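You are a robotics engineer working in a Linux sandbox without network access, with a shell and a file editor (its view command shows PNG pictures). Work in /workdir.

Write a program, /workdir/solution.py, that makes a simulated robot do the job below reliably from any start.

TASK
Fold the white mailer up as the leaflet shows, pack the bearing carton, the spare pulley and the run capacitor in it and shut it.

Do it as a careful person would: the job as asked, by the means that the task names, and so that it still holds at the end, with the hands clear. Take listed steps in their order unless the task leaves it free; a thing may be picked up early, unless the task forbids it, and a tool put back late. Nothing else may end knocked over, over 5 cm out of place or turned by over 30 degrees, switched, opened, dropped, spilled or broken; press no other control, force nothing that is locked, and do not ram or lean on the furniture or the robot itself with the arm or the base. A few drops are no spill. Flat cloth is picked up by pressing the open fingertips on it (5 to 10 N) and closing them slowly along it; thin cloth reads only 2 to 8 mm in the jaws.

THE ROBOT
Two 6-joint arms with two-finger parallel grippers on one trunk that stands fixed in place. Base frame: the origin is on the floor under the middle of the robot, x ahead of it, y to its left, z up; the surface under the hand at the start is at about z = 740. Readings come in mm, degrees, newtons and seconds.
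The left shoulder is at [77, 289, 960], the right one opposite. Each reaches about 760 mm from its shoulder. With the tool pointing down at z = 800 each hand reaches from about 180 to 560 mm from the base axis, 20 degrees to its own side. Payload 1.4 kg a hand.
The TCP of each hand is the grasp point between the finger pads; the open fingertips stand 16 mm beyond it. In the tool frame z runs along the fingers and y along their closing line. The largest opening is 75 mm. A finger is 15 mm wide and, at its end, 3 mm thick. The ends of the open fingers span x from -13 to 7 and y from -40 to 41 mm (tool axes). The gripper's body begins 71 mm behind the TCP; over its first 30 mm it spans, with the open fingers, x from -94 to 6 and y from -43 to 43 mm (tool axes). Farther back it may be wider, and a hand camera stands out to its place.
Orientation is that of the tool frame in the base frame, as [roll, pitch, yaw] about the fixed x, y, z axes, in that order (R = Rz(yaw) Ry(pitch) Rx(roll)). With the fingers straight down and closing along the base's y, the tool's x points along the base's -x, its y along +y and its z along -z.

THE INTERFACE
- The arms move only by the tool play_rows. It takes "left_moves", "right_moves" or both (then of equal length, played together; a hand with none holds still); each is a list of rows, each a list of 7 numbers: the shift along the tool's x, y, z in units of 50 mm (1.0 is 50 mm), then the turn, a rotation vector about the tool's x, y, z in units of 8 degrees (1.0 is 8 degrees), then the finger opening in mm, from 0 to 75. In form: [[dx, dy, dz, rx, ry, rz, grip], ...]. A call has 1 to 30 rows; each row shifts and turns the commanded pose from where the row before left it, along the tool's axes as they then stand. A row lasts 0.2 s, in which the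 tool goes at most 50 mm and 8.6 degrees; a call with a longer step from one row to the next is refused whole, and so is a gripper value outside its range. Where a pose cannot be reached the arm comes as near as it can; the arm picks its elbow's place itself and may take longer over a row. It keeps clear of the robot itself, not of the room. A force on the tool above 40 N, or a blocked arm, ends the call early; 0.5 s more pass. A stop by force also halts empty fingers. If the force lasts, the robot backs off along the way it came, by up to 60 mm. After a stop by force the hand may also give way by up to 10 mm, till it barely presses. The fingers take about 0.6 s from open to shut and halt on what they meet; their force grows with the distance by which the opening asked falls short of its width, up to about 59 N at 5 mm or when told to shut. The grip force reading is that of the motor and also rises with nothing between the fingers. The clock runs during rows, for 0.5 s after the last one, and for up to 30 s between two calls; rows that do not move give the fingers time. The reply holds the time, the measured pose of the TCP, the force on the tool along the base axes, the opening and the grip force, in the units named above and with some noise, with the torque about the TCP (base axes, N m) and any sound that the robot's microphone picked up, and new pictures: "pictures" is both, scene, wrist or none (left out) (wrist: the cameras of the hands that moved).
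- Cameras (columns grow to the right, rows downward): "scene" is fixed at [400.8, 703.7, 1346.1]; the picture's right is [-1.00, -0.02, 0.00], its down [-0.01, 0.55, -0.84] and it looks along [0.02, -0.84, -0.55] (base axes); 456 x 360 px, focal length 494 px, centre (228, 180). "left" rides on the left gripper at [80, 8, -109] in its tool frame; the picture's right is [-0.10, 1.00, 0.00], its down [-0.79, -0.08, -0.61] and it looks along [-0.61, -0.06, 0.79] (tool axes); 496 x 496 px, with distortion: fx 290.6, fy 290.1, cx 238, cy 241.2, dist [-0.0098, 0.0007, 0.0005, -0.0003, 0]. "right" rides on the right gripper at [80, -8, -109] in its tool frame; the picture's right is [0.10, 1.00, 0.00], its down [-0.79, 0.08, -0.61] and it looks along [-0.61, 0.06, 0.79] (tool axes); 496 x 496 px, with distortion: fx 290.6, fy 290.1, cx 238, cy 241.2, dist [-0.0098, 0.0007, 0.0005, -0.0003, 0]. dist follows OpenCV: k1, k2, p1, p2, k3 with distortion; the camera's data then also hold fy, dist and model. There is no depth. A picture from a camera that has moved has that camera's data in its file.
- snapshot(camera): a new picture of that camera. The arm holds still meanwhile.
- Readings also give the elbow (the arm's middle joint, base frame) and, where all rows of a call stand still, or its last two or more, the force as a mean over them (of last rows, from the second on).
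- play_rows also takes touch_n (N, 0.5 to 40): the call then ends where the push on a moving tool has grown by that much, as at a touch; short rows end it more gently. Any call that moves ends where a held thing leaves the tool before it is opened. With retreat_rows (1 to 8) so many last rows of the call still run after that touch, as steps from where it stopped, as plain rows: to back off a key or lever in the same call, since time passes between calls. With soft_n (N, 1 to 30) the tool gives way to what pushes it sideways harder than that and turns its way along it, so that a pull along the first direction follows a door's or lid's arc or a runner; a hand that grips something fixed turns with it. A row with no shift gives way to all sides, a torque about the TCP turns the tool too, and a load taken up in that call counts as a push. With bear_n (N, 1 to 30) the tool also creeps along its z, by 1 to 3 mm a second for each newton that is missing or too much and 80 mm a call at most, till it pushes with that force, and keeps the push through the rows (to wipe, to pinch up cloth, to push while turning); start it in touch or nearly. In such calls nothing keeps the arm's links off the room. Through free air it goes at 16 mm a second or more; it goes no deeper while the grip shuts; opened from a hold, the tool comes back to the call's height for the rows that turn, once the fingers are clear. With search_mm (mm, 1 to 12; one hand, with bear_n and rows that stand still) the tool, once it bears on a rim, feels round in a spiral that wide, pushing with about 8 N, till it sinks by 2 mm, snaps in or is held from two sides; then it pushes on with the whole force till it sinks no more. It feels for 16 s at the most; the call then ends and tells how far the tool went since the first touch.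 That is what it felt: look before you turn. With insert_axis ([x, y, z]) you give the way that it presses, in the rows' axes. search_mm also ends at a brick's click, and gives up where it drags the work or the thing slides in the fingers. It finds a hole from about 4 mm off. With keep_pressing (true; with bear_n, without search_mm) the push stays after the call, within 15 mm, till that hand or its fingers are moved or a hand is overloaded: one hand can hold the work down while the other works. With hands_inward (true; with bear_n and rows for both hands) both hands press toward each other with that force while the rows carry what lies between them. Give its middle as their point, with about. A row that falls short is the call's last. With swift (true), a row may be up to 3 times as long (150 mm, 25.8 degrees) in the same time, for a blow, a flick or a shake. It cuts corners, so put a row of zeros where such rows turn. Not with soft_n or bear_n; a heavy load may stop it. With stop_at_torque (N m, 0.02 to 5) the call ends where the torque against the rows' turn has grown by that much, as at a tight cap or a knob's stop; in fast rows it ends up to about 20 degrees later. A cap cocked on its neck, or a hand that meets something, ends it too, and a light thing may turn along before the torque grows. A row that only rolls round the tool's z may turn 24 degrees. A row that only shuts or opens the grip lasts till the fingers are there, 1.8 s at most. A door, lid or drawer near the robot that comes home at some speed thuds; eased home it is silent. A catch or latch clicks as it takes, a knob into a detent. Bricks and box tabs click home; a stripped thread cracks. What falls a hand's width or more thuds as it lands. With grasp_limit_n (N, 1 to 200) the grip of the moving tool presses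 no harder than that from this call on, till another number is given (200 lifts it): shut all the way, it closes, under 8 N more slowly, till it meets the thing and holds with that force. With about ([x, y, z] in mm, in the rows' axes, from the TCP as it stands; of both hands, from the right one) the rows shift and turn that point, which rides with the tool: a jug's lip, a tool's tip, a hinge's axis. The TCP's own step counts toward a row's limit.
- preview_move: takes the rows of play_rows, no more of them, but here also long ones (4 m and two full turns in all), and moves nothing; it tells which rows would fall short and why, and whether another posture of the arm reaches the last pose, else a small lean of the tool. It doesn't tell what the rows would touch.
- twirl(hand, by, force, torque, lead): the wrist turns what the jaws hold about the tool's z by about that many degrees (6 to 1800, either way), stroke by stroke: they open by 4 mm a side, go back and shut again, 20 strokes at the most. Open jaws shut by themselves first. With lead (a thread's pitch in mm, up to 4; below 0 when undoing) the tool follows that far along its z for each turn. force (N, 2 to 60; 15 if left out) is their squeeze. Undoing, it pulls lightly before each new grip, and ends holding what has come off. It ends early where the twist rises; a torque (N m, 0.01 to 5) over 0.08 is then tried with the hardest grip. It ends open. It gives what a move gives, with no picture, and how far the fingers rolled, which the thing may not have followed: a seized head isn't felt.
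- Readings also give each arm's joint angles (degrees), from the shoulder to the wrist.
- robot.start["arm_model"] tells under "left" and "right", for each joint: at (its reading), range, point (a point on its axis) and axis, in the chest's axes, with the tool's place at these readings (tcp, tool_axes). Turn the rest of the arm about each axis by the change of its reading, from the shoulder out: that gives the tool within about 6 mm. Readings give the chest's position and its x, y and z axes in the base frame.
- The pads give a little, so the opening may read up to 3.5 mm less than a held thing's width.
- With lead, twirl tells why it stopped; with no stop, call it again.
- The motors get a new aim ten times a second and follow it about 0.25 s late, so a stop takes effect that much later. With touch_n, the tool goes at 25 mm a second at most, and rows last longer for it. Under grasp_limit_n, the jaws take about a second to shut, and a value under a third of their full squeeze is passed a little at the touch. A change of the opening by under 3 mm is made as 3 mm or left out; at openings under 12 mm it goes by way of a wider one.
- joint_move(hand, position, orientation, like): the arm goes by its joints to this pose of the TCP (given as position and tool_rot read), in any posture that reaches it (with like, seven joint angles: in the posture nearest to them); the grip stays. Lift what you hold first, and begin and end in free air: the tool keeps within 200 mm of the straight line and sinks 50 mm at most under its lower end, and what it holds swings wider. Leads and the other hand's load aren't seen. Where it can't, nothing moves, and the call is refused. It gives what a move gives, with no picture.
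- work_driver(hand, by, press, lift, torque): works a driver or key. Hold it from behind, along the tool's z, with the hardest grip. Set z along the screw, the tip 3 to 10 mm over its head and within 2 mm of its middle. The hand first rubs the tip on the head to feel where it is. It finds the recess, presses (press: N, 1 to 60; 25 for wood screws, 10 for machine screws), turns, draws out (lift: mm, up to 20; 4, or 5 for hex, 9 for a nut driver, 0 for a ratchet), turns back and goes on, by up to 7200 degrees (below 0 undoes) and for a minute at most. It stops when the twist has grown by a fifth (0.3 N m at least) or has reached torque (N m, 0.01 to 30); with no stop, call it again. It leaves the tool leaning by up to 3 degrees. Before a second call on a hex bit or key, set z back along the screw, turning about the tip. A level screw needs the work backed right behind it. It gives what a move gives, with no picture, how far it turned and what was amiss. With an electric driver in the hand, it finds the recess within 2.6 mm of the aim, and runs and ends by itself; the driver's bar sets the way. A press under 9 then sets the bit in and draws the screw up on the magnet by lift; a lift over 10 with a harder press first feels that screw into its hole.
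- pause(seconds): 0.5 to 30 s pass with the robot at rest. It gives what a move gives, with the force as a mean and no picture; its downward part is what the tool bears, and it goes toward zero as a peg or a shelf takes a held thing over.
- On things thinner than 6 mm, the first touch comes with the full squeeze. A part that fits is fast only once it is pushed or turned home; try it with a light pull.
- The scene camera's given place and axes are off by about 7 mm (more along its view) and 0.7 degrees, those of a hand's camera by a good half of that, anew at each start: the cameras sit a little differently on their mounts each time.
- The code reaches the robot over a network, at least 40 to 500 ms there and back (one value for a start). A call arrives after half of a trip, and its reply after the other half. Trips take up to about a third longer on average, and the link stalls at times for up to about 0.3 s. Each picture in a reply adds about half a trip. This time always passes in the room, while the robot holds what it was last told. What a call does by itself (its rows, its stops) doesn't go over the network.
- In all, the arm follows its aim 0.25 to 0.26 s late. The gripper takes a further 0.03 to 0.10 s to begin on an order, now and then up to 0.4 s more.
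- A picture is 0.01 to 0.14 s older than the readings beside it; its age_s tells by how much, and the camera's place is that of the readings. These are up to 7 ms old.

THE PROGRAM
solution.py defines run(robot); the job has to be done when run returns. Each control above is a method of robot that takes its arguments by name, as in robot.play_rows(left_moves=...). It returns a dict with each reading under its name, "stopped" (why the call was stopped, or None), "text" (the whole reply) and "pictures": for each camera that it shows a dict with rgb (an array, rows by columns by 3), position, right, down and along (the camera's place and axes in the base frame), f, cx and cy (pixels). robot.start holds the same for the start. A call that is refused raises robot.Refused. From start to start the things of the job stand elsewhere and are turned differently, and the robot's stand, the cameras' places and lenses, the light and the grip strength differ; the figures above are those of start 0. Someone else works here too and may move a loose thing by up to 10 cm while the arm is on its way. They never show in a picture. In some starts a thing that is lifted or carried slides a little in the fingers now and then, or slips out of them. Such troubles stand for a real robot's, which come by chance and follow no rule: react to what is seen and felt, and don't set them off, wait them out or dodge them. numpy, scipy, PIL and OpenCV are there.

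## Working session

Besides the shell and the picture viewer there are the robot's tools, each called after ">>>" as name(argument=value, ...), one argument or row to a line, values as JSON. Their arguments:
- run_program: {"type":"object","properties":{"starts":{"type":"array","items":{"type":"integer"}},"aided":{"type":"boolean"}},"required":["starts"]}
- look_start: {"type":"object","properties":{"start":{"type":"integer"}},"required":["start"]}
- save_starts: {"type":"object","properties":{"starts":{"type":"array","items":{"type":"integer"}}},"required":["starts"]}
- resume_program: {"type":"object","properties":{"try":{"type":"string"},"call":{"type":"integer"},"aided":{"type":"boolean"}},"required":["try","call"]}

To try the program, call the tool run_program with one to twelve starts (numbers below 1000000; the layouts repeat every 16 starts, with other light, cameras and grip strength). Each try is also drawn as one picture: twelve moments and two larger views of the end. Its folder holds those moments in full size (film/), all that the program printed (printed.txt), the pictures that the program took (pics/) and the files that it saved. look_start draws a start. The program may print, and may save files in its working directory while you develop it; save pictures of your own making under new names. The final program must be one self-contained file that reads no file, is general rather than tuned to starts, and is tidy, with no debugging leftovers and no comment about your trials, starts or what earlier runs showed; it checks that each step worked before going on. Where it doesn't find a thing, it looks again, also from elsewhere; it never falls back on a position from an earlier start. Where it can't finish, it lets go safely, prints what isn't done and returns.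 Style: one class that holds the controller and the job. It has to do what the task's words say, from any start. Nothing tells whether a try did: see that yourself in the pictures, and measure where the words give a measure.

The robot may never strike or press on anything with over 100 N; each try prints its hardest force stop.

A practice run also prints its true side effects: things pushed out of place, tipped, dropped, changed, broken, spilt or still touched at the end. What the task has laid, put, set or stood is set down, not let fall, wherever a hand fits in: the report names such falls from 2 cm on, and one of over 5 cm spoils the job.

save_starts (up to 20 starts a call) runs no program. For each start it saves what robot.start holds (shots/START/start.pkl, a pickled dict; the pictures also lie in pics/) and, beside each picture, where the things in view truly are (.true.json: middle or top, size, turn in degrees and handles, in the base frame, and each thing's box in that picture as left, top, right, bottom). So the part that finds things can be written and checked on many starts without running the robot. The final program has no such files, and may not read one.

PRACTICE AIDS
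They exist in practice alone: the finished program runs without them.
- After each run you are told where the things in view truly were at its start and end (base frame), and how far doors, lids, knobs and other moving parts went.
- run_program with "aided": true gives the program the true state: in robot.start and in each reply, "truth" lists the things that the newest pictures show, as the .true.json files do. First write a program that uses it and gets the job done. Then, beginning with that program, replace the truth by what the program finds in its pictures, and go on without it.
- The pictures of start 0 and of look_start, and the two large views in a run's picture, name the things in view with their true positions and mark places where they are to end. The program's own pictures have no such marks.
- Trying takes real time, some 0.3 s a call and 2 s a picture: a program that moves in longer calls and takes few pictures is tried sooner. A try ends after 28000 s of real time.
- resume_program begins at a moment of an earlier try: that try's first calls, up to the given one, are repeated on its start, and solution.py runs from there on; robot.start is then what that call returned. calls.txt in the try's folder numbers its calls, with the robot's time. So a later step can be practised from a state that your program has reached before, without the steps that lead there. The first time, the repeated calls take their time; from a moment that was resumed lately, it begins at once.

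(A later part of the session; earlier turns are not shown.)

```bash
cd /workdir && cat p/ctl.py p/look.py
```

```text
class Stuck(Exception):
    """A step could not be done."""


class MailerJob:
    """The controller of both arms and the job that they do."""

    def __init__(self, robot):
        self.robot = robot
        self.reply = robot.start
        self.random = np.random.default_rng(0)
        self.error = {hand: ERROR_MEAN.copy() for hand in HANDS}
        self.command = {hand: self.read_pose(hand) for hand in HANDS}
        self.key = {hand: self.here(hand, OPEN) for hand in HANDS}
        self.squeezing = dict.fromkeys(HANDS, False)
        self.clicks = 0
        self.mount = {}
        for hand in HANDS:
            (p, R), picture = self.read_pose(hand), robot.start['pictures'][hand]
            self.mount[hand] = (picture['position'] - p) @ R, R.T @ camera_axes(picture)
        self.scene = robot.start['pictures']['scene']['position'], camera_axes(robot.start['pictures']['scene'])
        self.tint = dict.fromkeys([*HANDS, 'scene'], 0.03)
        self.shape, self.doubt = dict(FLAT), dict.fromkeys(FLAT, 0.0)
        self.room, self.blocks = None, {}
        self.watching, self.seen_from = dict.fromkeys(HANDS), dict.fromkeys(HANDS)
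        self.latched, self.packed = [], []

    # ------------------------------------------------------------ readings

    def read_pose(self, hand):
        R = Rotation.from_euler('xyz', self.reply[f'{hand}_tool_rot'], degrees=True).as_matrix()
        return np.array(self.reply[f'{hand}_position'], float), R

    def read_joints(self, hand):
        return joints(hand, *self.read_pose(hand))[0]

    def here(self, hand, grip=None):
        """Where the hand truly is, as a waypoint."""
        p, R = true_pose(hand, self.read_joints(hand), self.error[hand])
        return Key(p, R, self.key[hand].grip if grip is None else grip, ZERO, TIP, {})

    def gap(self, hand):
        return self.reply[f'{hand}_finger_gap']

    def shaped(self, change):
        return {**self.shape, **change}

    def on(self, panel, point, change={}):
        """A point of a panel, given as in the flat blank, in the base frame."""
        R, t = frame(self.shaped(change), panel)
        return R @ point + t

    # ------------------------------------------------------------ moving

    def aim(self, hand, key):
        """The joint angles to command for a waypoint, and the degrees of room that the joints have left."""
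        q, stretch = reading_for(hand, key.p, key.R, self.error[hand])
        if key.force.any():
            q = q + give(hand, q, key.force, key.at)
        return q, min((q - JOINT_LOW).min(), (JOINT_HIGH - q).min(), stretch / 2, (q[2] + 68) / 2)

    def rows(self, hand, path):
        """Rows for play_rows along a path, and the waypoint that each one heads for."""
        rows, heads = [], []
        p, R = self.command[hand]
        for i, key in enumerate(path):
            goal = chain(hand, self.aim(hand, key)[0])
            w = turn_of(R.T @ goal.R)
            count = int(np.ceil(max(1, np.linalg.norm(goal.p - p) / 48, np.linalg.norm(w) / 8.4)))
            shift, w = (goal.p - p) / count, w / count
            grip = 0 if self.squeezing[hand] else np.clip(key.grip, 0, OPEN)
            for _ in range(count):
                rows.append([float(v) for v in (*(R.T @ shift / 50), *(w / 8), grip)])
                p, R = p + shift, R @ turn(w)
                heads.append((i, p, R))
        return rows, heads

    def call(self, control, **arguments):
        try:
            self.reply = {**self.reply, **getattr(self.robot, control)(**arguments)}
        except self.robot.Refused as refusal:
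            raise Stuck(f'{control} was refused: {refusal}') from None
        self.clicks += sum(heard.count('click') for heard in re.findall('heard:.*', self.reply['text']))

    def anchor(self, hand):
        """Give the arm an aim that is known exactly: the pose that it has."""
        self.command[hand] = self.read_pose(hand)
        self.key[hand] = self.here(hand)
        try:
            self.call('joint_move', hand=hand, position=self.reply[f'{hand}_position'],
                      orientation=self.reply[f'{hand}_tool_rot'], like=self.reply[f'{hand}_joint angles'])
        except Stuck:
            pass

    def recover(self, hand):
        """A stop makes both arms drop their aims; take them up again, and let the other hand push as before."""
        other, key = OTHER[hand], self.key[OTHER[hand]]
        self.anchor(hand)
        self.command[other] = self.read_pose(other)
        if key.force.any():
            rows, heads = self.rows(other, between([self.here(other), key], 8))
            self.call('play_rows', **{f'{other}_moves': rows[:30]})
            self.command[other] = self.read_pose(other) if self.reply['stopped'] else heads[:30][-1][1:]

    def play(self, hand, path, **options):
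        """Follow a path.  Returns False where a force or the arm's reach ended it early."""
        rows, heads = self.rows(hand, path)
        self.watching[hand] = None
        for first in range(0, len(rows), 30):
            part = heads[first:first + 30]
            self.call('play_rows', **{f'{hand}_moves': rows[first:first + 30]}, **options)
            self.key[hand], self.command[hand] = path[part[-1][0]], part[-1][1:]
            text = self.reply['text']
            if self.reply['stopped'] or 'out of reach' in text:
                self.recover(hand)
                slipped = re.search(r'row (\d+).*left the tool', text)
                if not slipped:
                    return False
                return self.play(hand, path[part[min(int(slipped[1]), len(part)) - 1][0]:], **options)
        return True

    def move(self, hand, keys, step=8, hold=0, **options):
        """Go through waypoints in straight lines, and stay for some rows at the last."""
        path = between([self.key[hand], *keys], step)
        return self.play(hand, path + path[-1:] * hold, **options)

    def squeeze(self, hand, force):
        """Shut the jaws and keep them squeezing; returns the opening at which they halt."""
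        self.squeezing[hand] = True
        self.play(hand, [self.key[hand]], grasp_limit_n=force)
        self.play(hand, [self.key[hand]] * 2)
        self.key[hand] = self.key[hand]._replace(grip=self.gap(hand))
        return self.gap(hand)

    def let_go(self, hand, keys, **options):
        """Stop squeezing, and go through waypoints."""
        self.squeezing[hand] = False
        return self.move(hand, keys, **options)

    # ------------------------------------------------------------ planning

    def arm(self, hand):
        return arm_balls(hand, self.key[hand].p, self.key[hand].R, self.key[hand].grip)

    def clearance(self, hand, key, other, touch=()):
        """The least gap between the arm and anything that it is not meant to touch; `other` is the other arm."""
        balls = arm_balls(hand, key.p, key.R, key.grip)
        if self.squeezing[hand] and key.grip > 30:
            balls = np.vstack([balls, (*key.p + 10 * key.R[:, 2], 34)])
        points, radii = balls[:, :3], balls[:, 3]
        card = panel_gaps(self.shaped(key.change), points) - radii
        table = points[:, 2] - radii - TABLE
        touch = (*touch, *key.touch)
        for name in touch:
            if name == 'table' or name in INDEX:
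                (table if name == 'table' else card[INDEX[name]])[:FINGERS] = 99
        gaps = [card.min(), table.min(), (block_gaps(points, *PLANK) - radii).min() - 8]
        gaps += [(block_gaps(points, *block) - radii).min() for name, block in self.blocks.items() if name not in touch]
        return min(*gaps, (cdist(points, other[:, :3]) - radii[:, None] - other[:, 3]).min(initial=999) - 25)

    def plan(self, move, tries=90, other=NOTHING):
        """The best free values of a move: their cost, the room that they leave, and the values themselves."""
        hand, (low, liked, high) = move.hand, np.array(move.ranges, float).T

        def judge(flip, values):
            keys = move.make(flip, *values)
            rooms = np.array([self.aim(hand, key)[1] for key in keys])
            gaps = np.array([self.clearance(hand, key, other, move.touch) for key in keys])
            cost = np.sum(np.maximum(7 - rooms, 0) ** 2) + np.sum(np.maximum(12 - gaps, 0) ** 2) / 4
            cost += 8 * np.sum(np.maximum(2 - rooms, 0) ** 2 + np.maximum(2 - gaps, 0) ** 2)
            cost += 30 * np.sum(((values - liked) / (high - low + 1e-9)) ** 2)
            return cost, min(rooms.min(), gaps.min() + 4), (flip, *values)

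        def improved(best, spreads):
            for spread in spreads:
                if best[0] > 1:
                    flip, *values = best[2]
                    step = self.random.normal(0, spread, len(low)) * (high - low) * (self.random.random(len(low)) < 0.7)
                    best = min(best, judge(flip, np.clip(values + step, low, high)))
            return best

        found = [judge(flip, liked) for flip in move.flips] + [judge(hint[0], np.array(hint[1:])) for hint in move.hints]
        if min(found)[0] > 1:
            found = [improved(best, np.geomspace(0.6, 0.2, tries // 3)) for best in sorted(found)[:4]]
        return improved(min(found), np.geomspace(0.25, 0.02, tries))

    def choose(self, move, avoid=NOTHING):
        """The best values of a move, clear of the other arm; raises Stuck where none leave room."""
        other = np.vstack([self.arm(OTHER[move.hand]), avoid])
        best = self.plan(move, other=other)
        if best[1] < 2:
            best = min(best, self.plan(move, 300, other))
        if best[1] < 0:
            raise Stuck(f'the {move.hand} hand has no room')
        return best[2]

    def easiest(self, build):
        """For the hand that can do a move more easily: the cost, the room, and the move with its best values."""
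        (cost, room, values), move = min((self.plan(move, 45), move) for move in map(build, HANDS))
        return cost, room, move._replace(hints=[values])

    def make_way(self, move):
        """Take the other hand out of the way of a move."""
        values = move.hints[0] if move.hints else self.plan(move, 45)[2]
        self.watch(OTHER[move.hand], np.vstack([arm_balls(move.hand, *key[:3])[FINGERS:] for key in move.make(*values)]))
        return move._replace(hints=[values])

    def easier(self, build):
        return self.make_way(self.easiest(build)[2])

    def route(self, hand, goal):
        """A path through free air to a waypoint, by the joints."""
        def key_of(q):
            return goal._replace(force=ZERO, change={}, touch=(), **dict(zip('pR', true_pose(hand, q, self.error[hand]))))

        def line(a, b, step):
            count = int(np.abs((b - a) * (1.3, 1.3, 1, .7, .6, .4)).max() / step) + 1
            return [a + (b - a) * t for t in np.arange(1, count + 1) / count]

        other = self.arm(OTHER[hand])
        ends = [self.aim(hand, key._replace(force=ZERO))[0] for key in (self.key[hand], goal)]
        tight = [self.clearance(hand, key_of(q), other) - 2 for q in ends]

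        def free(a, b):
            for q in line(a, b, 2.5):
                need = min(15, *(gap + np.abs(q - end).max() * 0.7 for gap, end in zip(tight, ends)))
                if self.clearance(hand, key_of(q), other) < need:
                    return False
            return True

        trees = [[(ends[0],)], [(ends[1],)]]
        nodes = ends if free(*ends) else None
        for attempt in range(600):
            if nodes is not None:
                break
            grown, far = trees[attempt % 2], trees[1 - attempt % 2]
            branch = grown[self.random.integers(len(grown))]
            step = self.random.normal(0, 1, 6) * (12, 12, 12, 18, 18, 25) + (0, -8, -4, 4, 0, 0) + (far[0][0] - branch[-1]) * 0.2
            q = np.clip(branch[-1] + step, JOINT_LOW + (60, 30, 12, 4, 4, 4), JOINT_HIGH - (60, 4, 4, 4, 4, 4))
            if free(branch[-1], q):
                grown.append((*branch, q))
                near = min(far, key=lambda other: np.abs(other[-1] - q).sum())
                if free(q, near[-1]):
                    nodes = [*grown[-1], *near[::-1]][::1 - 2 * (attempt % 2)]
        if nodes is None:
            raise Stuck(f'the {hand} hand finds no free way')
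        path, i = [], 0
        while i < len(nodes) - 1:
            j = next(j for j in range(len(nodes) - 1, i, -1) if j == i + 1 or free(nodes[i], nodes[j]))
            path += [key_of(q) for q in line(nodes[i], nodes[j], 3.5)]
            i = j
        return path

    def travel(self, hand, goal):
        for _ in range(3):
            if self.play(hand, self.route(hand, goal)):
                return
            self.move(hand, [backed(self.key[hand], 15, 15)])
        raise Stuck(f'the {hand} arm is stopped on its way')

    # ------------------------------------------------------------ looking

    def view(self, camera, spread, picture=None):
        """A new picture (or the given one) from a camera whose pose is known to within a spread."""
        if picture is None:
            self.call('snapshot', camera=camera)
            picture = self.reply['pictures'][camera]
        q, pose = None, self.scene
        if camera in HANDS:
            tool = camera_axes(picture) @ self.mount[camera][1].T
            q = joints(camera, picture['position'] - tool @ self.mount[camera][0], tool)[0]
            pose = camera_pose(camera, q, self.error[camera], self.mount[camera])
        balls = [arm_balls(hand, *self.here(hand)[:2], self.gap(hand)) for hand in HANDS]
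        balls += [body_balls(hand, self.read_joints(hand)) for hand in HANDS]
        return make_view(camera, picture, q, *pose, spread, np.vstack(balls), self.tint[camera])

    def go_look(self, hand, target, pitch, side, roll=0, distance=330, heading=None, avoid=NOTHING):
        """Point the hand's camera at a target, about as given: leaning ahead and to the left, and rolled."""
        if heading is None:
            heading = np.degrees(np.arctan2(*(target - SHOULDER[hand])[1::-1]))

        def make(flip, pitch, side, roll, distance):
            aimed = turn(UP * heading) @ turn(-EY * pitch) @ turn(EX * side) @ axes(-UP, EY)
            key = key_at(target - aimed[:, 2] * distance, aimed @ turn(UP * roll) @ turn(EY * 20), OPEN, at=CAMERA)
            return [key, backed(key, -25, -10)]

        ranges = [(pitch - 30, pitch, pitch + 40), (side - 25, side, side + 25), (roll - 60, roll, roll + 60),
                  (distance - 50, distance, distance + 120)]
        self.travel(hand, make(*self.choose(Move(hand, make, ranges, flips=(1,)), avoid))[0])

    def middle(self):
        return self.on('floor', (0, 25, 0))

    def watch(self, hand, avoid=NOTHING):
        """Take the hand out of the way, to its own side, and keep its camera on the mailer."""
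        moved = self.watching[hand] is None or np.linalg.norm(self.watching[hand] - self.middle()) > 50
        if moved or self.clearance(hand, self.key[hand], avoid) < 12:
            try:
                self.go_look(hand, self.middle() + UP * 30, 15, SIDE[hand] * 45, 0, 500, 0, avoid)
            except Stuck:
                self.go_look(hand, SHOULDER[hand] + (330, -SIDE[hand] * 30, -220), 0, 0, 0, 440, 0)
            self.watching[hand] = self.middle()

    def expect(self, change, spread):
        """Note what a move should have done to the mailer, and how far that may be off."""
        self.shape.update(change)
        self.doubt.update({name: max(spread * (0.35 if name == 'yaw' else 1), self.doubt[name]) for name in change})
        self.seen_from = dict.fromkeys(HANDS)

    def observe(self, hand, *needed):
        """Look at the mailer, if need be from several sides, until its place and the named creases are known."""
        other = 'scene' if self.squeezing[OTHER[hand]] else OTHER[hand]
        views = [self.view(hand, (0.6, 0.15)), self.view(other, (2.5, 0.4))]
        fixed = [f'{side} {part}' for side in self.latched for part in SIDE_PARTS]
        least = {**{name: 1 if name in fixed or abs(self.shape[name]) < 3 else 2.4 for name in CREASES}, 'x': 7, 'y': 7, 'yaw': 2.5}
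        spread = {name: max(self.doubt[name], least.get(name, 0.01)) for name in FLAT}
        for attempt, (pitch, side) in enumerate([(30, 0), (20, 35 * SIDE[hand]), (20, -30 * SIDE[hand]), (0, 0)]):
            fit = recognise(views, self.shape, spread, fixed)
            known = all(fit.doubt[name] < {'yaw': 0.8}.get(name, 3.2) and name not in fit.lost for name in (*PLACE, *needed))
            if fit.found > 0.42 and (known or attempt == 3):
                self.shape, self.doubt = {**fit.shape, 'tilt': 0.0}, fit.doubt
                self.seen_from[hand] = self.key[hand]
                self.follow_parts(fit.views)
                return fit.views
            if attempt < 3:
                self.go_look(hand, self.middle() + UP * 30, pitch, side)
                views = [self.view(hand, (0.6, 0.15)), *views[:3]]
        raise Stuck('the mailer is not recognised')

    def approach(self, move, *needed):
        """Go to the first waypoint of a move and make sure of the mailer from there; returns the move's values."""
        hand = move.hand
        for _ in range(3):
            values = self.choose(move)
            first, second = move.make(*values)[:2]
            self.travel(hand, first)
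            seen = self.seen_from[hand]
            if seen is None or np.linalg.norm(seen.p - first.p) > 60 or any(self.doubt[name] > 3.2 for name in needed):
                self.observe(hand, *needed)
            keys = move.make(*values)
            if np.linalg.norm(keys[1].p - second.p) < 12:
                if np.linalg.norm(keys[0].p - self.key[hand].p) > 3:
                    self.travel(hand, keys[0])
                return values
        raise Stuck('the mailer does not keep still')

    def note_part(self, part, centre, yaw, *_):
        self.blocks[part] = centre, turn(UP * yaw), PARTS[part].half

    def follow_parts(self, views):
        """Bring the places of the parts up to date; one that is missing where it lay is looked for, else forgotten."""
        masks, missing = [part_mask(view, self.shape) for view in views], []
        for part in PARTS:
            if part in self.blocks:
                quality, weight, centre, yaw = fit_part(views, masks, self.shape, part, self.blocks[part][0])
                if quality > 0.72 and weight > 0.3:
                    self.note_part(part, centre, yaw)
                elif quality < 0.45 and weight > 0.5:
                    del self.blocks[part]
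            if part not in self.blocks and part not in self.packed:
                missing.append(part)
        if missing:
            for part, pose in find_parts(views, self.shape, self.room, missing).items():
                self.note_part(part, *pose)

    def search(self):
        """Look over the table and into the mailer for the parts whose places are not known."""
        room = self.room
        targets = [room.origin + room.R @ (x, room.front + y, 0) for x, y in ((-270, 230), (-430, 300), (150, 150))]
        for target in (targets[0], self.middle(), *targets[1:]):
            if all(part in self.blocks or part in self.packed for part in PARTS):
                return
            hand = min(HANDS, key=lambda hand: np.linalg.norm(target - SHOULDER[hand]))
            self.watch(OTHER[hand])
            self.go_look(hand, target, self.random.uniform(20, 35), self.random.uniform(-15, 15), 0, 400)
            self.follow_parts([self.view(hand, (1, 0.2)), self.view('scene', (2.5, 0.4))])

    def find_blank(self):
        """Find the flat mailer anywhere in reach."""
        views = [self.view(camera, (8, 3), picture) for camera, picture in self.robot.start['pictures'].items()]
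        anywhere = {**FLAT, 'x': 370, 'y': -100, 'yaw': -90}, {**dict.fromkeys(FLAT, 0.01), 'x': 130, 'y': 150, 'yaw': 100}
        for hand, y in (('right', -200), ('left', 150), ('right', 0), (None, 0)):
            fits = sorted((locate([view], *anywhere) for view in views), key=lambda fit: -fit.score)
            if fits[0].found > 0.65 and fits[0].score > 35:
                self.shape = fits[0].shape
                self.note_room([fit for fit in fits if fit.found > 0.55 and fit.score > 15])
                return
            if hand:
                self.go_look(hand, np.array([400, y, TABLE]), 20, 0, 0, 420)
                views = [self.view(hand, (8, 3)), self.view('scene', (8, 3))]
        raise Stuck('the mailer is nowhere to be seen')

    def sight(self, camera, fits):
        """Add a picture of the flat mailer to the fits, if it shows enough of it."""
        view = self.view(camera, (7, 0.7) if camera == 'scene' else (8, 3))
        for spread in (16, 50):
            fit = locate([view], self.shape, {**dict.fromkeys(FLAT, 0.01), 'x': spread, 'y': spread, 'yaw': spread / 4})
            if fit.found > 0.6 and fit.score > 15:
                self.tint[camera] += np.median(view.warmth[(card_mask(fit.views[0], fit.shape) > 0) & (view.card > 0.5)]) / 2
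                view.strengths.clear()
                fits.append(fit)
                self.shape = fit.shape if spread > 16 else self.shape
                return

    def survey(self):
        """Look at the flat mailer from many postures: that tells the arms' errors, and shows the table and the parts."""
        self.find_blank()
        for _ in range(3):
            fits = []
            self.watch('left')
            for hand in ('right', 'left'):
                for pitch, side, roll in SURVEY:
                    try:
                        self.go_look(hand, self.middle(), pitch, side, roll, 280)
                    except Stuck:
                        continue
                    self.sight(hand, fits)
                if fits:
                    self.note_room(fits)
                self.watch(hand)
            for camera in (*HANDS, 'scene'):
                self.sight(camera, fits)
            errors, scene, shape, misses = calibrate([sighting(fit) for fit in fits], self.mount, self.scene, self.shape)
            cameras = [fit.views[0].camera for fit in fits]
            if min(map(cameras.count, HANDS)) > 4 and np.sort(misses)[-2] < 5:
                break
        else:
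            raise Stuck('the arms cannot be calibrated')
        self.error, self.scene, self.shape = errors, scene, shape
        self.key = {hand: self.here(hand) for hand in HANDS}
        self.note_room(fits)
        self.observe('left')
        self.search()

    def note_room(self, fits):
        """Find the free part of the table; what lies behind it and to its right counts as walls."""
        views, (floor, centre) = [copy(fit.views[0]) for fit in fits], frame(self.shape, 'floor')
        for view, fit in zip(views, fits):
            t, R = sighting(fit)[2:4]
            view.t, view.R = floor @ t + centre, floor @ R
        room = self.room = find_room(views, self.shape)
        for name, low, high in (('leaflet', (room.board - 10, room.back + 10, 0), (room.right, room.back + 200, 300)),
                                ('beside', (room.right + 5, room.front + 130, -300), (room.right + 600, room.back + 200, 280))):
            self.blocks[name] = room.origin + room.R @ np.add(low, high) / 2, room.R, np.subtract(high, low) / 2
```

```bash
cd /workdir && sed -n 1,330p p/job.py
```

```text
    # ------------------------------------------------------------ folding a flap that lies on the table

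    def pinch_key(self, flap, flips, spot, pitch, r, z, roll, grip, press=0.0, share=0.0):
        """The jaws astride a crease: the inner fingertip r beyond it and z over the table, rolled inward.

        That finger presses the parent panel down; the outer one bears a share of the force.
        """
        panel = PANELS[flap]
        R, t = frame(self.shape, 'floor')
        (flip, side), out = flips, R @ panel.out
        crease = R @ (panel.hinge + side * spot * np.abs(cross(panel.out, UP))) + t - UP * CARD / 2
        tool = turn(cross(out, UP) * roll) @ axes(-UP, flip * out) @ turn(EY * pitch)
        tip = np.array([-3 - 7 * np.clip(pitch / 5, -1, 1), -flip * (grip / 2 + 3 * np.clip(roll / 10, 0, 1)), 16])
        key = key_at(crease + out * r + UP * z, tool, grip, -UP * press, tip)
        return key._replace(at=tip * (1, 1 - 2 * share, 1))

    def pinching(self, hand, flap):
        def make(flip, spot, pitch):
            return [self.pinch_key(flap, flip, spot, pitch, *pose) for pose in (
                (-20, 75, 2, OPEN), (-10, 3, -2, OPEN, 20), (-15, 3, 48, 55, 20), (-55, 3, 2, OPEN, 20), (-55, 3, 48, 12, 20))]

        spots = (28, 35, 60) if flap == 'front' else (78, 85, 92)
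        flips = [(flip, side) for flip in (1, -1) for side in (1, -1)[:1 + (flap == 'front')]]
        return Move(hand, make, [spots, (-25, 0, 25)], ('table', *PANELS), flips)

    def prise(self, hand, key, length, angle):
        """Pinch a low flap's edge against the anchored finger and roll the hand, which bends it up."""
        edge, height = length * cos(angle) + 1.5 * sin(angle), length * sin(angle)
        anchor, start, top = OPEN - edge - 4.5, np.interp(angle, (5, 15), (-2.3, 2)), 20 if angle < 3 else 48
        self.move(hand, [key(-anchor, height + 25, start, OPEN), key(-anchor, 4, start, OPEN),
                         key(-anchor, 3, start, OPEN, 20, 0.125 * (angle < 7))], hold=1)
        gap = self.squeeze(hand, 14)
        if gap > edge - 8:
            anchor, rise = max(gap - edge, 0), height - gap * sin(start)
            gaps = np.arange(5, gap + 0.1, 0.5)

            def rolled(a):
                reach = np.hypot(gaps * cos(a) - rise * sin(a) - anchor, gaps * sin(a) + rise * cos(a))
                return key(-anchor, 3, a, gaps[np.abs(reach - length).argmin()], 20)

            self.move(hand, [rolled(a) for a in (*np.linspace(start, top, 7)[1:], top, *np.linspace(top, min(top, 25), 4))])
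            start = 20
        self.let_go(hand, [key(-anchor, 3, start, OPEN, 20), key(-anchor, 6, start / 2, OPEN), key(-20, 75, 2, OPEN)])

    def close_over(self, hand, key, length, angle, goal):
        """With one finger anchored, draw a raised flap up and over with the other."""
        anchor, top = min(OPEN - length * cos(angle) - 1.5 * sin(angle) - 4, length + 3), 48
        goal = min(goal, 90 + top + np.degrees(np.arcsin(min(1, (anchor * cos(top) - 3) / length))) if anchor > 25 else 128)
        self.move(hand, [key(-anchor, length * sin(angle) + 20, 2, OPEN), key(-anchor, 4, 2, OPEN),
                         key(-anchor, 3, 2, OPEN, 20)], hold=1)
        keys = []
        for a in np.linspace(angle, goal, 14)[1:]:
            roll = np.clip(a - max(angle, 45), 2, top)
            b = a - roll
            beyond = length * cos(b) + 1.5 * sin(b) if b < 90 else (1.5 + anchor * sin(roll) * cos(b)) / sin(b)
            keys.append(key(-anchor, 3, roll, min(OPEN, anchor * cos(roll) + beyond + 1.5 * sin(roll)), 20))
        self.move(hand, keys, hold=2, grasp_limit_n=20)
        self.move(hand, [key(-anchor, 3, top - 10, max(45, keys[-1].grip), 20), key(-anchor, 3, 10, OPEN, 20),
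                         key(-anchor, 6, 2, OPEN), key(-anchor, 75, 2, OPEN), key(-20, 75, 2, OPEN)])

    def fold_lying(self, flap):
        """Bend a flap whose parent lies on the table farther up."""
        if flap != 'front':
            self.settle(EARS)
        elif self.easiest(lambda hand: self.pinching(hand, flap))[1] < 3:
            self.settle(FRONT)
        panel, move = PANELS[flap], self.easier(lambda hand: self.pinching(hand, flap))
        length = ((panel.outline - panel.hinge[:2]) @ panel.out[:2]).max()
        key, angle = partial(self.pinch_key, flap, *self.approach(move, flap)), max(self.shape[flap], 0)
        self.expect({flap: angle + 12 if angle < 27 else min(angle + 25, 82)}, 15)
        if angle < 27:
            self.prise(move.hand, key, length, angle)
        else:
            self.close_over(move.hand, key, length, angle, 163)
        self.observe(move.hand, flap)

    # ------------------------------------------------------------ holding the card by its faces

    def grip_key(self, panel, point, come, flip, grip, change={}, force=ZERO):
        """The fingertips on both faces of a panel; `come` is the side that they come from, as an angle in the blank."""
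        R, t = frame(self.shaped(change), panel)
        return key_at(R @ (*point, 0) + t, axes(-R @ (cos(come), sin(come), 0), flip * R[:, 2]), grip, force, TIP, change)

    def take(self, move, *needed, thickness=CARD):
        """Shut the jaws on a panel at a move's second waypoint; returns the waypoints from that one on."""
        first, *keys = move.make(*self.approach(move, *needed))
        self.expect({}, 0)
        self.move(move.hand, [keys[0]._replace(grip=first.grip, force=ZERO)], hold=1)
        if not max(0.8, thickness - 4) < self.squeeze(move.hand, 200) < thickness + 3:
            raise Stuck(f'the {move.hand} hand did not catch the card')
        return keys

    def leave(self, hand, opening=40):
        """Let a panel go and draw the hand back."""
        key = self.key[hand]._replace(grip=opening, force=ZERO)
        self.let_go(hand, [self.key[hand]._replace(force=ZERO), key, key, backed(key, 55)], step=15)
        self.expect({}, 0)

    def overbending(self, hand):
        def make(flip, spot, slant, depth, ahead):
            keys = [self.grip_key('front', (spot, depth - 121.6), slant - 90, flip, 3, {'front': a}, -UP * push)
                    for a, push in np.linspace((self.shape['front'] + ahead, 1), (160, 3), 8)]
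            aside = keys[0].R[:, 1] * flip * max(0, 63 * sin(ahead) - 27)
            astride = keys[0]._replace(p=keys[0].p - aside, grip=OPEN, force=ZERO, change={})
            return [backed(astride, 50), astride, *keys]

        return Move(hand, make, [(-60, 0, 60), (-50, 0, 50), (20, 30, 32), (0, 5, 42)], ('front',))

    def raise_front(self):
        """Prise the front wall up; once the fingers fit round it, overbend it so that it springs back upright."""
        _, room, move = self.easiest(self.overbending) if self.shape['front'] > 19 else (0, 0, None)
        if room < 2:
            if self.shape['front'] < 60:
                return self.fold_lying('front')
            self.settle(EARS)
            move = self.easiest(self.overbending)[2]
        move = self.make_way(move)
        hand, (_, astride, *keys) = move.hand, move.make(*self.approach(move, 'front'))
        self.expect({'front': 75, 'left front ear': -5, 'right front ear': -5, **self.place()}, 15)
        self.move(hand, [astride], hold=1)
        self.move(hand, keys[:1], grasp_limit_n=200)
        if not 0.8 < self.squeeze(hand, 200) < 9:
            raise Stuck('the front wall was not caught')
        self.move(hand, keys[1:], hold=2)
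        self.move(hand, [key for key in keys[::-1] if key.change['front'] > 78])
        self.leave(hand)
        self.observe(hand, 'front')

    def lifting(self, hand, goal):
        s, ear = SIDE[hand], f'{hand} back ear'

        def make(flip, slant, end):
            keys = [self.grip_key(ear, (s * (120 - slant / 12), 82 + slant / 6), 90 - s * (90 - slant), flip, 3,
                                  {'back': a, ear: e}, -UP * push)
                    for a, e, push in np.linspace((self.shape['back'], self.shape[ear], 3), (goal, end, 4), 6)]
            return [backed(keys[0], 55)._replace(grip=48), *keys]

        return Move(hand, make, [(-20, 0.8 * self.shape['back'] + 10, 80), (65, 85, 90)], (ear,))

    def tilt_back(self):
        """Turn the back wall up by one of its folded ears; it springs back part of the way."""
        self.settle(EARS)
        move = self.easier(lambda hand: self.lifting(hand, 70))
        hand, keys = move.hand, self.take(move, *move.touch)
        self.move(hand, keys[1:], hold=2)
        self.move(hand, [key for key in keys[::-1] if key.change['back'] > 29])
        self.expect(self.key[hand].change, 12)
        self.leave(hand)
        self.observe(hand, 'back', *move.touch)

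    def raise_back(self, hand):
        """Turn the tilted back wall upright by its ear, and keep holding it."""
        keys = self.take(self.make_way(self.lifting(hand, 90)), 'back', f'{hand} back ear')
        self.move(hand, keys[1:], hold=2)
        self.expect(keys[-1].change, 6)
        self.steady(hand)

    def holding_front(self, hand):
        s = SIDE[hand]

        def make(flip, spot, slant):
            first, held = (self.grip_key('front', (s * spot, -97), s * slant - 90, flip, *rest)
                           for rest in ((48,), (3, {'front': 86}, -UP * 8)))
            return [backed(first, 55), first, held]

        return Move(hand, make, [(20, 55, 65), (-10, 25, 50)], ('front',))

    def place(self):
        return {name: self.shape[name] for name in PLACE}

    def steady(self, hand, tilt=0.0, press=8.0):
        """With the hand that holds the mailer, press it down, level or tilted."""
        key, (R0, t0), (R1, t1) = self.key[hand], frame(self.shape, 'floor'), frame(self.shaped({'tilt': tilt}), 'floor')
        self.move(hand, [key._replace(p=R1 @ R0.T @ (key.p - t0) + t1, R=R1 @ R0.T @ key.R, force=-UP * press)], hold=1)
        self.shape['tilt'] = tilt

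    def sliding(self, hand, place):
        def make(flip, spot, slant):
            keys = [self.grip_key('front', (spot, -97), slant - 90, flip, 3, dict(zip(PLACE, p), front=self.shape['front'] + 2))
                    for p in np.linspace([*self.place().values()], place, 5)]
            return [backed(keys[0], 55)._replace(grip=48), *keys]

        return Move(hand, make, [(-60, 0, 60), (-45, 0, 45)], ('front',))

    def slide(self, place):
        """Slide the mailer to another place by its front wall or, while that is down, with a fingertip on its floor."""
        if self.shape['front'] < 60:
            hand = self.draw_along('floor', np.r_[place[:2], TABLE])
        else:
            move = self.easier(lambda hand: self.sliding(hand, place))
            hand = move.hand
            self.move(hand, self.take(move, 'front')[1:], step=10, hold=2)
            self.leave(hand)
        self.expect(dict(zip(PLACE, place)), 12)
        self.observe(hand)

    def way_gaps(self, stage, places, points):
        """Gaps (places by points) that the mailer leaves on its way to each place, and there the fingers beside it."""
        cells = grid(UP * (TABLE + 8), np.eye(3), 400, 5)
        card = panel_gaps(self.shaped(dict.fromkeys(PLACE, 0.0)), cells.reshape(-1, 3)).min(0).reshape(cells.shape[:2])
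        busy = np.minimum(card, np.hypot(np.abs(cells[..., 0]) - stage.spot[0], cells[..., 1] - stage.spot[1]) - 25)
        gaps = []
        for t in np.linspace(1, 0.125, 8):
            x, y, yaw = (t * places + (1 - t) * np.array([*self.place().values()])).T[..., None]
            local = (points @ (1, 1j, 0) - x - 1j * y) * np.exp(-1j * np.radians(yaw))
            gaps.append(look_up(card if t < 1 else busy, np.stack([local.real, local.imag], -1) / 5 + 80, 999) + 8 * (t < 1))
        return np.min(gaps, 0)

    def work_place(self, stage):
        """The best place for a stage of the work, which may be the present one, and the parts that are in the way."""
        room, here = self.room, np.array([*self.place().values()])
        places = np.vstack([here, np.mgrid[300:450:8, -330:300:15, -168:-40:4].reshape(3, -1).T])
        if self.shape['front'] < 60:
            places[:, 2] = here[2]
        misses = np.array([places, places * (1, -1, -1) - (0, 0, 180)]) - stage.place
        misses[..., [0, 2]] -= misses[..., [2, 1]] * stage.skew
        cost = np.sum((misses / stage.slack) ** 2, 2).min(0)
        cost[1:] += 2.5 + np.linalg.norm((places[1:] - here) * (1, 1, 3), axis=1) / 250

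        def in_room(points):
            spots = places[:, :2] @ (1, 1j) + np.exp(1j * np.radians(places[:, 2])) * (np.array(points) @ (1, 1j))[:, None]
            spots = (spots - room.origin @ (1, 1j, 0)) / (room.R[:, 0] @ (1, 1j, 0))
            return spots.real, spots.imag

        Rs, ts = frames(self.shaped(dict.fromkeys(PLACE, 0.0)))
        corners = np.vstack([panel.outline @ R[:, :2].T + t for R, t, panel in zip(Rs, ts, PANELS.values())])
        corners = corners[cv2.convexHull(corners[:, :2].astype('f4'), returnPoints=False).ravel()]
        x, y = in_room(corners[:, :2])
        y = y - 0.2 * (corners[:, 2:] - TABLE)
        x[:, 0] = y[:, 0] = 0
        wrist = in_room([(stage.wrist, 0)])
        beyond = [x - room.right, np.minimum(y - room.back - 2, np.maximum(x - room.board + 20, y - room.back - 150)),
                  room.front - in_room(PANELS['floor'].outline)[1], (wrist[0] + 45 - room.right) / 2, (wrist[1] + 35 - room.back) / 2]
        cost += sum(np.maximum(distance.max(0) / 4, 0) ** 2 for distance in beyond)
        parts = [part for part in PARTS if part in self.blocks]
        hit = self.way_gaps(stage, places, np.reshape([self.blocks[part][0] for part in parts], (-1, 3))) < 40
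        hit |= np.array([stage is EARS and reach(self.blocks[part][0]) > 705 for part in parts], bool)
        best = (cost + 3 * hit.sum(1)).argmin()
        return places[best] if best else here, [part for part, in_way in zip(parts, hit[best]) if in_way]

    def settle(self, stage):
        """See to it that the mailer lies where the hands can do a stage of the work, with no part in their way."""
        for _ in range(7):
            self.search()
            place, parts = self.work_place(stage)
            spots = {part: self.free_spots(part, stage, place) for part in parts}
            movable = [part for part in parts if len(spots[part])]
            if movable:
                part = min(movable, key=lambda part: reach(self.blocks[part][0]))
                self.drag(part, spots[part][0])
            elif np.allclose(place, [*self.place().values()]):
                return
            else:
                self.slide(place)

    # ------------------------------------------------------------ ears, wings and side walls

    def sweeping(self, hand, flap):
        panel, wing = PANELS[flap], 'wing' in flap
        heights, leans, reach = ((178, 192, 205), (20, 55, 90), 175) if wing else ((-100, -92, -85), (-20, 10, 70), 150)

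        def make(flip, height, lean, nod):
            R, t = frame(self.shape, panel.parent)
            out, inward, up = R @ panel.out, R[:, 2], R[:, 1] * np.sign(height)
            hinge = R @ (panel.hinge + EY * height) + t
            tool = axes(inward * sin(nod) - (up * cos(lean) + out * sin(lean)) * cos(nod), flip * inward)

            def key(angle, radius, grip, push):
                force = (inward * cos(angle) - out * sin(angle)) * push
                return key_at(hinge + (out * cos(angle) + inward * sin(angle)) * radius, tool, grip, force,
                              TIP + EY * flip * grip / 2, {flap: max(self.shape[flap], angle + 10)})

            start = min(self.shape[flap], 70) - 42
            keys = [key(a, 40, OPEN, np.clip(a / 80, 0, 1.3)) for a in np.linspace(start, 118, 7)]
            shut, wide = key(reach, 36, 36 * sin(reach) + 6, 0)._replace(touch=(panel.parent,)), key(125, 42, OPEN, 0)
            return [backed(keys[0], 50), *keys, shut, wide, backed(wide, 60)._replace(change={flap: 95})]

        return Move(hand, make, [heights, leans, (-25, 0, 25)], (flap,))

    def fold_round(self, hand, flap):
        """While the other hand holds its parent, sweep a standing flap round with one finger and squeeze it flat."""
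        holder = OTHER[hand]
        keys = self.take(self.make_way(self.holding_lid(holder, 0) if 'wing' in flap else self.holding_front(holder)))
        self.move(holder, keys[1:], hold=1)
        self.expect(keys[-1].change, 4)
        self.observe(hand)
        move = self.sweeping(hand, flap)
        first, *keys, wide, last = move.make(*self.choose(move))
        self.travel(hand, first)
        self.expect({flap: 85}, 30)
        self.move(hand, keys, hold=3, grasp_limit_n=200)
        self.move(hand, [wide, last])
        self.leave(holder)
        self.watch(hand)
        self.observe(holder, flap)

    def rolling(self, hand):
        s, (outer, top, inner, *ears) = SIDE[hand], (f'{hand} {part}' for part in SIDE_PARTS)

        def bent(wall, bend):
            return {outer: wall, top: bend / 2, inner: bend / 2, **dict.fromkeys(ears, 90)}

        def make(flip, spot, low_lean, low_pitch, pitch):
            floor, centre = frame(self.shape, 'floor')

            def key(point, lean, nod, grip, change, force=ZERO):
                tool = axes(floor @ (-s * sin(lean) * cos(nod), sin(nod), -cos(lean) * cos(nod)),
                            floor @ (flip * s * cos(lean), 0, -flip * sin(lean)))
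                return key_at(point, tool, grip, force, TIP - EY * flip * (grip / 2 + 1.5), change)

            keys = [key(floor @ (s * x, spot, z) + centre, low_lean, low_pitch, 0, {'tilt': s * 8})
                    for x, z in ((255, 25), (238, 8), (204, 8))]
            for wall, bend, push in ((25, 10, 0.5), (50, 20, 1), (85, 20, 2)):
                R, t = frame(self.shaped(bent(wall, bend)), inner)
                keys.append(key(R @ (s * 203, spot, -3) + t, low_lean, low_pitch, 0, bent(wall, bend), R[:, 2] * push))
            for x, z, low, bend, push in ((66, 88, 38, 35, 3), (52, 72, 34, 80, 3), (64, 62, 34, 95, 6), (52, 52, 32, 110, 4),
                                          (62, 36, 30, 140, 4), (71, 25, 25, 160, 3)):
                lean = np.degrees(np.arctan2(z - low, 95 - x))
                keys.append(key(floor @ (s * x, spot, z) + centre, lean, pitch + (low_pitch - pitch) * lean / 60,
                                np.hypot(z - low, 95 - x) - 1.5, bent(90, bend), -UP * push - floor[:, 0] * s * 2 * (lean > 0)))
            return keys + [key(floor @ (s * x, spot, z) + centre, 0, pitch, grip, bent(90, 180), -UP * push)
                           for x, z, grip, push in ((83.5, 25, 10, 2), (83.5, 25, 10, 10), (72, 25, 34, 0), (60, 90, 60, 0))]

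        return Move(hand, make, [(-20, 0, 20), (40, 52, 65), (-10, 20, 50), (0, 28, 50)], (outer, top, inner, 'table', *ears))

    def roll_side(self, hand):
        """While the other hand holds the mailer, get a finger under a side flap, push it up and over the ears,
        and squeeze its tabs home."""
        s, holder, move = SIDE[hand], OTHER[hand], self.rolling(hand)
```

```bash
cd /workdir && sed -n 330,640p p/job.py
```

```text
        s, holder, move = SIDE[hand], OTHER[hand], self.rolling(hand)
        self.observe(hand)
        *keys, shut, pressed, wide, above = move.make(*self.choose(move))
        self.travel(hand, keys[0])
        self.expect(dict.fromkeys([f'{hand} {part}' for part in SIDE_PARTS[:3]], 50), 30)
        self.steady(holder, s * 8, 3)
        self.move(hand, keys[1:3])
        self.steady(holder)
        self.move(hand, keys[3:6], grasp_limit_n=200)
        clicks, outward = self.clicks, frame(self.shape, 'floor')[0][:, 0] * s
        for _ in range(2):
            for key in keys[6:]:
                self.move(hand, [key], hold=1, grasp_limit_n=200)
            for _ in range(3):
                self.move(hand, [shut])
                self.squeeze(hand, 200)
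                self.squeeze(hand, 1)
                self.move(hand, [pressed], hold=4)
                if self.clicks >= clicks + 2:
                    break
                self.let_go(hand, [shut._replace(grip=18)], hold=1)
            self.let_go(hand, [wide, above], step=15)
            if self.clicks > clicks:
                self.latched.append(hand)
                self.shape.update(shut.change, front=88, back=89)
                self.doubt.update(dict.fromkeys(shut.change, 2))
                return
            self.move(hand, [above._replace(p=above.p + outward * 50 + UP * 25),
                             keys[6]._replace(p=keys[6].p + outward * 55, force=ZERO)], step=15)
        raise Stuck(f'the tabs of the {hand} wall do not catch')

    def holding_side(self, hand):
        def make(flip, spot, pitch):
            floor, centre = frame(self.shape, 'floor')
            key = key_at(floor @ (SIDE[hand] * 90, spot, 32) + centre,
                         axes(floor @ (0, sin(pitch), -cos(pitch)), flip * floor[:, 0]), 9, -UP * 8)
            return [backed(key, 55)._replace(grip=48), key]

        return Move(hand, make, [(-25, -5, 15), (0, 25, 55)], [f'{hand} {part}' for part in SIDE_PARTS])

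    def first_side(self):
        """Fold the front ears in, raise the back wall and roll one side wall over the ears."""
        self.settle(WALLS)
        for side in HANDS:
            self.repeat(f'fold the {side} front ear', lambda: self.shape[f'{side} front ear'] > 72,
                        lambda: self.fold_round(side, f'{side} front ear'), 3)
        holder = 'right' if self.shape['y'] < 0 else 'left'
        self.raise_back(holder)
        self.roll_side(OTHER[holder])

    def second_side(self):
        """Hold the mailer by its finished side wall and roll the other one."""
        holder = self.latched[0]
        if not self.squeezing[OTHER[holder]]:
            self.settle(WALLS)
            self.watch(OTHER[holder])
        self.take(self.holding_side(holder), thickness=3 * CARD + 1)
        self.steady(holder)
        if self.squeezing[OTHER[holder]]:
            self.leave(OTHER[holder])
        self.watch(OTHER[holder])
        self.roll_side(OTHER[holder])
        self.leave(holder)
        self.expect({'lid': self.shape['lid']}, 6)
        self.observe(OTHER[holder])

    # ------------------------------------------------------------ packing

    def part_key(self, centre, across, pitch, grip):
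        """The jaws on both sides of a part that stands at a point, their tips just over what it stands on."""
        tool = axes(-UP, across) @ turn(-EY * pitch)
        corner = centre + cross(UP, across) * (14 - pitch / 3) + UP * (3.5 + 20 * max(0, -sin(pitch)))
        return key_at(corner, tool, grip, at=TIP + 10 * EX)

    def carrying(self, hand, part):
        half, slot = PARTS[part].half, PARTS[part].slot

        def make(flip, pitch, back):
            centre, R, _ = self.lying(part)
            pick = self.part_key(centre - UP * half[2], R @ turn(UP * flip[0]) @ EX, pitch, OPEN)._replace(touch=(part, 'table'))
            floor, middle = frame(self.shape, 'floor')
            put = self.part_key(floor @ (*slot, CARD / 2) + middle, flip[1] * floor[:, 0], pitch + back, 2 * half[0] + 6)
            put = put._replace(touch=('floor', *PARTS), force=-UP * 2)
            return [backed(pick, 40, 45), pick, backed(pick, 0, 90), backed(put, 0, 85), backed(put, 0, 40), put]

        return Move(hand, make, [(-10, 15, 45), (-12, 0, 12)], flips=[(a, s) for a in PARTS[part].turns for s in (1, -1)])

    def carry(self, move, part):
        """Take a part and set it down in the mailer."""
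        hand, width = move.hand, 2 * PARTS[part].half[0]
        hover, pick, lifted, over, _, put = move.make(*self.approach(move))
        self.expect({}, 0)
        self.move(hand, [backed(pick, 10, 25), pick], step=12, hold=1)
        if abs(self.squeeze(hand, 30) - width + 1.5) > 4.5:
            self.let_go(hand, [pick, pick, hover], step=15)
            raise Stuck(f'the {part} was not caught')
        self.move(hand, [lifted._replace(grip=width)], step=15)
        del self.blocks[part]
        try:
            self.travel(hand, over._replace(grip=width))
        except Stuck:
            self.move(hand, [lifted, pick._replace(grip=width)])
            self.let_go(hand, [pick, pick, hover], step=15)
            raise
        if self.gap(hand) > width - 8:
            self.move(hand, [put], hold=2)
        held = self.gap(hand) > width - 8
        self.let_go(hand, [put._replace(force=ZERO)] * 3 + [over] if held else [over], step=12)
        if held:
            self.packed.append(part)
        self.observe(hand)

    def dragging(self, hand, thing, goal):
        def make(flip, roll, far, near):
            top = self.on(thing, (0, 10, CARD / 2)) if thing in PANELS else self.lying(thing)[0] + UP * PARTS[thing].half[2]
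            shift, keys = (goal - (self.on(thing, ZERO) if thing in PANELS else top)) * (1, 1, 0), []
            for t in np.linspace(0, 1, 4):
                ahead = unit((top + shift * t - SHOULDER[hand]) * (1, 1, 0))
                lean = far + (near - far) * t
                tool = axes(ahead * sin(lean) - UP * cos(lean), cross(UP, ahead)) @ turn(UP * roll)
                corner = TIP - EX * 10 * np.clip(tool[2, 0] * 4, -1, 1)
                keys.append(key_at(top + shift * t + unit(shift) * 8 + UP, tool, 0, -UP * 5 + unit(shift) * 2 * (t > 0), corner))
            return [backed(keys[0], 20, 40)._replace(grip=30), *keys, backed(keys[-1], 20, 40)._replace(grip=30)]

        return Move(hand, make, [(-110, 0, 110), (0, 25, 70), (0, 25, 50)], (thing, 'table'), (1,))

    def draw_along(self, thing, goal):
        """Draw a part or a panel along the table with the fingertips pressed on its top; returns the hand that did."""
        move = self.easier(lambda hand: self.dragging(hand, thing, goal))
        hand, keys = move.hand, move.make(*self.approach(move))
        self.expect({}, 0)
        self.move(hand, [backed(keys[1], 0, 8), keys[1]], hold=1)
        start = self.here(hand).p - keys[1].p
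        self.move(hand, keys[2:-1], hold=1)
        lag = (keys[-2].p + start - self.here(hand).p) * (1, 1, 0)
        if 6 < np.linalg.norm(lag) < 45:
            self.move(hand, [keys[-2]._replace(p=keys[-2].p + lag)], hold=1)
        self.move(hand, [backed(keys[-2]), keys[-1]], step=15)
        return hand

    def drag(self, part, goal):
        hand = self.draw_along(part, goal)
        self.blocks[part] = goal, *self.blocks[part][1:]
        self.observe(hand)

    def lying(self, part):
        if part not in self.blocks:
            raise Stuck(f'the {part} is not where it was')
        return self.blocks[part]

    def free_spots(self, part, stage, place):
        """Spots to which a part can be dragged straight, out of the mailer's way to a place; the handiest first."""
        room, start = self.room, self.lying(part)[0]
        spots = grid(start, room.R, 360, 15).reshape(-1, 3)
        x, y, _ = ((spots - room.origin) @ room.R).T
        spots = spots[(x > room.left + 45) & (x < room.right - 45) & (y > room.front + 42) & (y < room.back - 45)]
        others = np.array([self.blocks[name][0] for name in PARTS if name in self.blocks and name != part] + [ZERO])

        def gaps(points):
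            return np.minimum(cdist(points, others).min(1) - 32, panel_gaps(self.shape, points).min(0))

        free = (gaps(spots) > 55) & (self.way_gaps(stage, place[None], spots)[0] > 58) & (np.linalg.norm(spots - start, axis=1) > 25)
        for t in np.linspace(0.1, 0.9, 9):
            free &= gaps(start + (spots - start) * t) > min(36, gaps(start[None])[0])
        return sorted(spots[free], key=lambda spot: 3 * max(reach(spot), 500) + np.linalg.norm(spot - start))

    def pack(self):
        """Put the nearest part in the mailer, or first draw it to where a hand can take it."""
        def build(hand):
            return self.carrying(hand, part)

        self.settle(LID)
        part = min(sorted(set(PARTS) - set(self.packed)), key=lambda name: reach(self.blocks[name][0]) if name in self.blocks else np.inf)
        (floor, middle), block = frame(self.shape, 'floor'), self.lying(part)
        if (np.abs((block[0] - middle) @ floor)[:2] < (75, 48)).all():
            self.packed.append(part)
            del self.blocks[part]
            return
        _, room, move = self.easiest(build)
        if room > 2:
            return self.carry(self.make_way(move), part)
        spots, tried = self.free_spots(part, LID, np.array([*self.place().values()])), []
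        while spots and len(tried) < 5 and (not tried or min(tried)[0][1] < 3):
            self.blocks[part] = spots[0], *block[1:]
            tried.append((self.easiest(build)[:2], tuple(spots[0])))
            spots = [spot for spot in spots if np.linalg.norm(spot - spots[0]) > 50]
        self.blocks[part] = block
        if not tried:
            raise Stuck(f'there is no free place for the {part}')
        self.drag(part, np.array(min(tried)[1]))

    # ------------------------------------------------------------ the lid

    def holding_lid(self, hand, bend):
        """Taking the upright lid by its tuck flap, and bending that forward by an angle."""
        s = SIDE[hand]

        def make(flip, spot, slant, back):
            now = self.shape['lid'], self.shape['tuck']
            keys = [self.grip_key('tuck', (s * spot, 268), 90 - s * slant, flip, 3, {'lid': a, 'tuck': b})
                    for a, b in (np.linspace(now, (back, bend), 6) if bend else [now, (0, 0)])]
            return [backed(keys[0], 55)._replace(grip=48), *keys]

        return Move(hand, make, [(-20, 25, 50), (-30, 20, 90), (0, 3, 10)], ('tuck',))

    def fork_key(self, flip, spot, nod, lid, tuck, far, push, pinch=False):
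        """The front finger on the tuck flap, so far from its crease; the rear finger behind the lid, or pinching it."""
        floor, change = frame(self.shape, 'floor')[0], {'lid': lid, 'tuck': tuck}
        on_tuck = self.on('tuck', (spot, 237 + far, -1.5), change)
        line = (self.on('lid', (spot, 201, -1.5), change) - on_tuck) @ floor
        lean, grip = (np.degrees(np.arctan2(line[2], line[1])), np.linalg.norm(line)) if pinch else (0, OPEN)
        tool = axes(floor @ (sin(nod), sin(lean) * cos(nod), -cos(lean) * cos(nod)), floor @ (0, cos(lean), sin(lean)) * flip)
        force = -UP if pinch else frame(self.shaped(change), 'tuck')[0][:, 2]
        return key_at(on_tuck, tool, grip, force * push, TIP - (8 * np.clip(nod / 10, -1, 1) * flip, flip * grip / 2, 0), change)

    def tucking(self, hand, shut):
        """Pushing the tuck flap down with a fingertip; to shut, also pinching it to the lid, steering it in and pressing."""
        def make(flip, spot, nod):
            lid, tuck = self.shape['lid'], self.shape['tuck']
            give_way = np.clip(72 - tuck, 8, 25)
            keys = [self.fork_key(flip, spot, nod, lid + give_way * a, tuck + (110 - tuck) * b, 35 if shut else far, push)
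                    for a, b, far, push in ((0, 0, 49, 0.5), (0.5, 0.25, 50, 1.5), (0.85, 0.5, 49, 2.5), (1, 0.75, 46, 3), (1, 1, 43, 3))]
            if not shut:
                return [backed(keys[0], 0, 30), *keys, *keys[-2:0:-1], backed(keys[0], 0, 30)]
            tool, at = keys[0].R, keys[0].at * (1, -1, 1)
            keys += [self.fork_key(flip, spot, nod, a, b, 35, 3, True)
                     for a, b in ((max(lid + give_way + 4, 26), 113), (46, 115), (59, 116), (70, 112))]
            keys += [key_at(self.on('lid', (spot, 203, -1.5), {'lid': a}), tool, OPEN, -UP * push, at, {'lid': a, 'tuck': 180 - a})
                     for a, push in ((73, 3), (90, 5), (90, 12))]
            return [backed(keys[0], 0, 30), *keys, backed(keys[-1], 0, 80)]

        return Move(hand, make, [(-35, 0, 35), (-45, 0, 45)], ('tuck', 'lid'))

    def shut_lid(self):
        """Fold the wings in, bend the tuck flap, and bring the lid down with the flap inside the front wall."""
        self.settle(LID)
        for side in HANDS[::-1]:
            self.repeat(f'fold the {side} wing', lambda: self.shape[f'{side} wing'] > 86,
                        lambda: self.fold_round(side, f'{side} wing'), 3)
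        if self.shape['tuck'] < 30:
            move = self.easier(lambda hand: self.holding_lid(hand, 90))
            keys = self.take(move, 'lid', 'tuck')
            self.move(move.hand, keys[1:], hold=2)
            self.move(move.hand, [key for key in keys[::-1] if key.change['tuck'] >= 35])
            self.expect(self.key[move.hand].change, 12)
            self.leave(move.hand)
        else:
            shut = self.shape['tuck'] > 53
            move = self.easier(lambda hand: self.tucking(hand, shut))
            keys = move.make(*self.approach(move, 'lid', 'tuck'))
            self.expect({'lid': 80, 'tuck': 90} if shut else {'lid': self.shape['lid'] + 3, 'tuck': self.shape['tuck'] + 10}, 30 if shut else 12)
            for key in keys[1:]:
                self.move(move.hand, [key], hold=1, grasp_limit_n=200)
        self.observe(move.hand, 'lid', *['tuck'] * (not self.shape['lid'] > 70))

    # ------------------------------------------------------------ the job

    def hands_off(self):
        """Let go of whatever is held and draw both hands back from the card."""
        self.shape['tilt'] = 0.0
        for hand in HANDS:
            if self.squeezing[hand] or self.clearance(hand, self.key[hand], NOTHING) < 5:
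                self.leave(hand, max(40, min(OPEN, self.gap(hand) + 10)))

    def repeat(self, what, done, step, tries):
        """Do a step until it is seen to be done."""
        why = 'it does not stay'
        for _ in range(tries):
            if done():
                return
            try:
                step()
            except Stuck as trouble:
                why = trouble
                self.trouble(what, trouble)
                self.hands_off()
                self.expect(self.place(), 15)
                self.observe(min(HANDS, key=lambda hand: np.linalg.norm(self.key[hand].p - self.middle())))
        if not done():
            raise Stuck(f'could not {what}: {why}')

    def trouble(self, what, trouble):
        print(f'Trying again to {what}: {trouble}.')

    def work(self):
        self.repeat('raise the front wall', lambda: self.shape['front'] > 82.5, self.raise_front, 14)
        for side in HANDS:
            self.repeat(f'fold the {side} back ear', lambda: self.shape[f'{side} back ear'] > 79,
                        lambda: self.fold_lying(f'{side} back ear'), 12)
        self.repeat('tilt the back wall up', lambda: self.shape['back'] > 20, self.tilt_back, 4)
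        self.repeat('make the first side wall', lambda: len(self.latched) > 0, self.first_side, 3)
        self.repeat('make the second side wall', lambda: len(self.latched) > 1, self.second_side, 3)
        self.repeat('pack the parts', lambda: len(self.packed) == len(PARTS), self.pack, 15)
        self.repeat('shut the lid', lambda: self.shape['lid'] > 85, self.shut_lid, 9)

    def run(self):
        try:
            self.survey()
            self.work()
            print('The mailer is folded, packed and shut.')
        except Stuck as trouble:
            print(f'Not done: {trouble}.  Packed so far: {", ".join(self.packed) or "nothing"}; the mailer is not shut.')
        try:
            self.hands_off()
            for hand in HANDS:
                self.watch(hand)
        except Stuck as trouble:
            print(f'The hands are not quite clear: {trouble}.')
```

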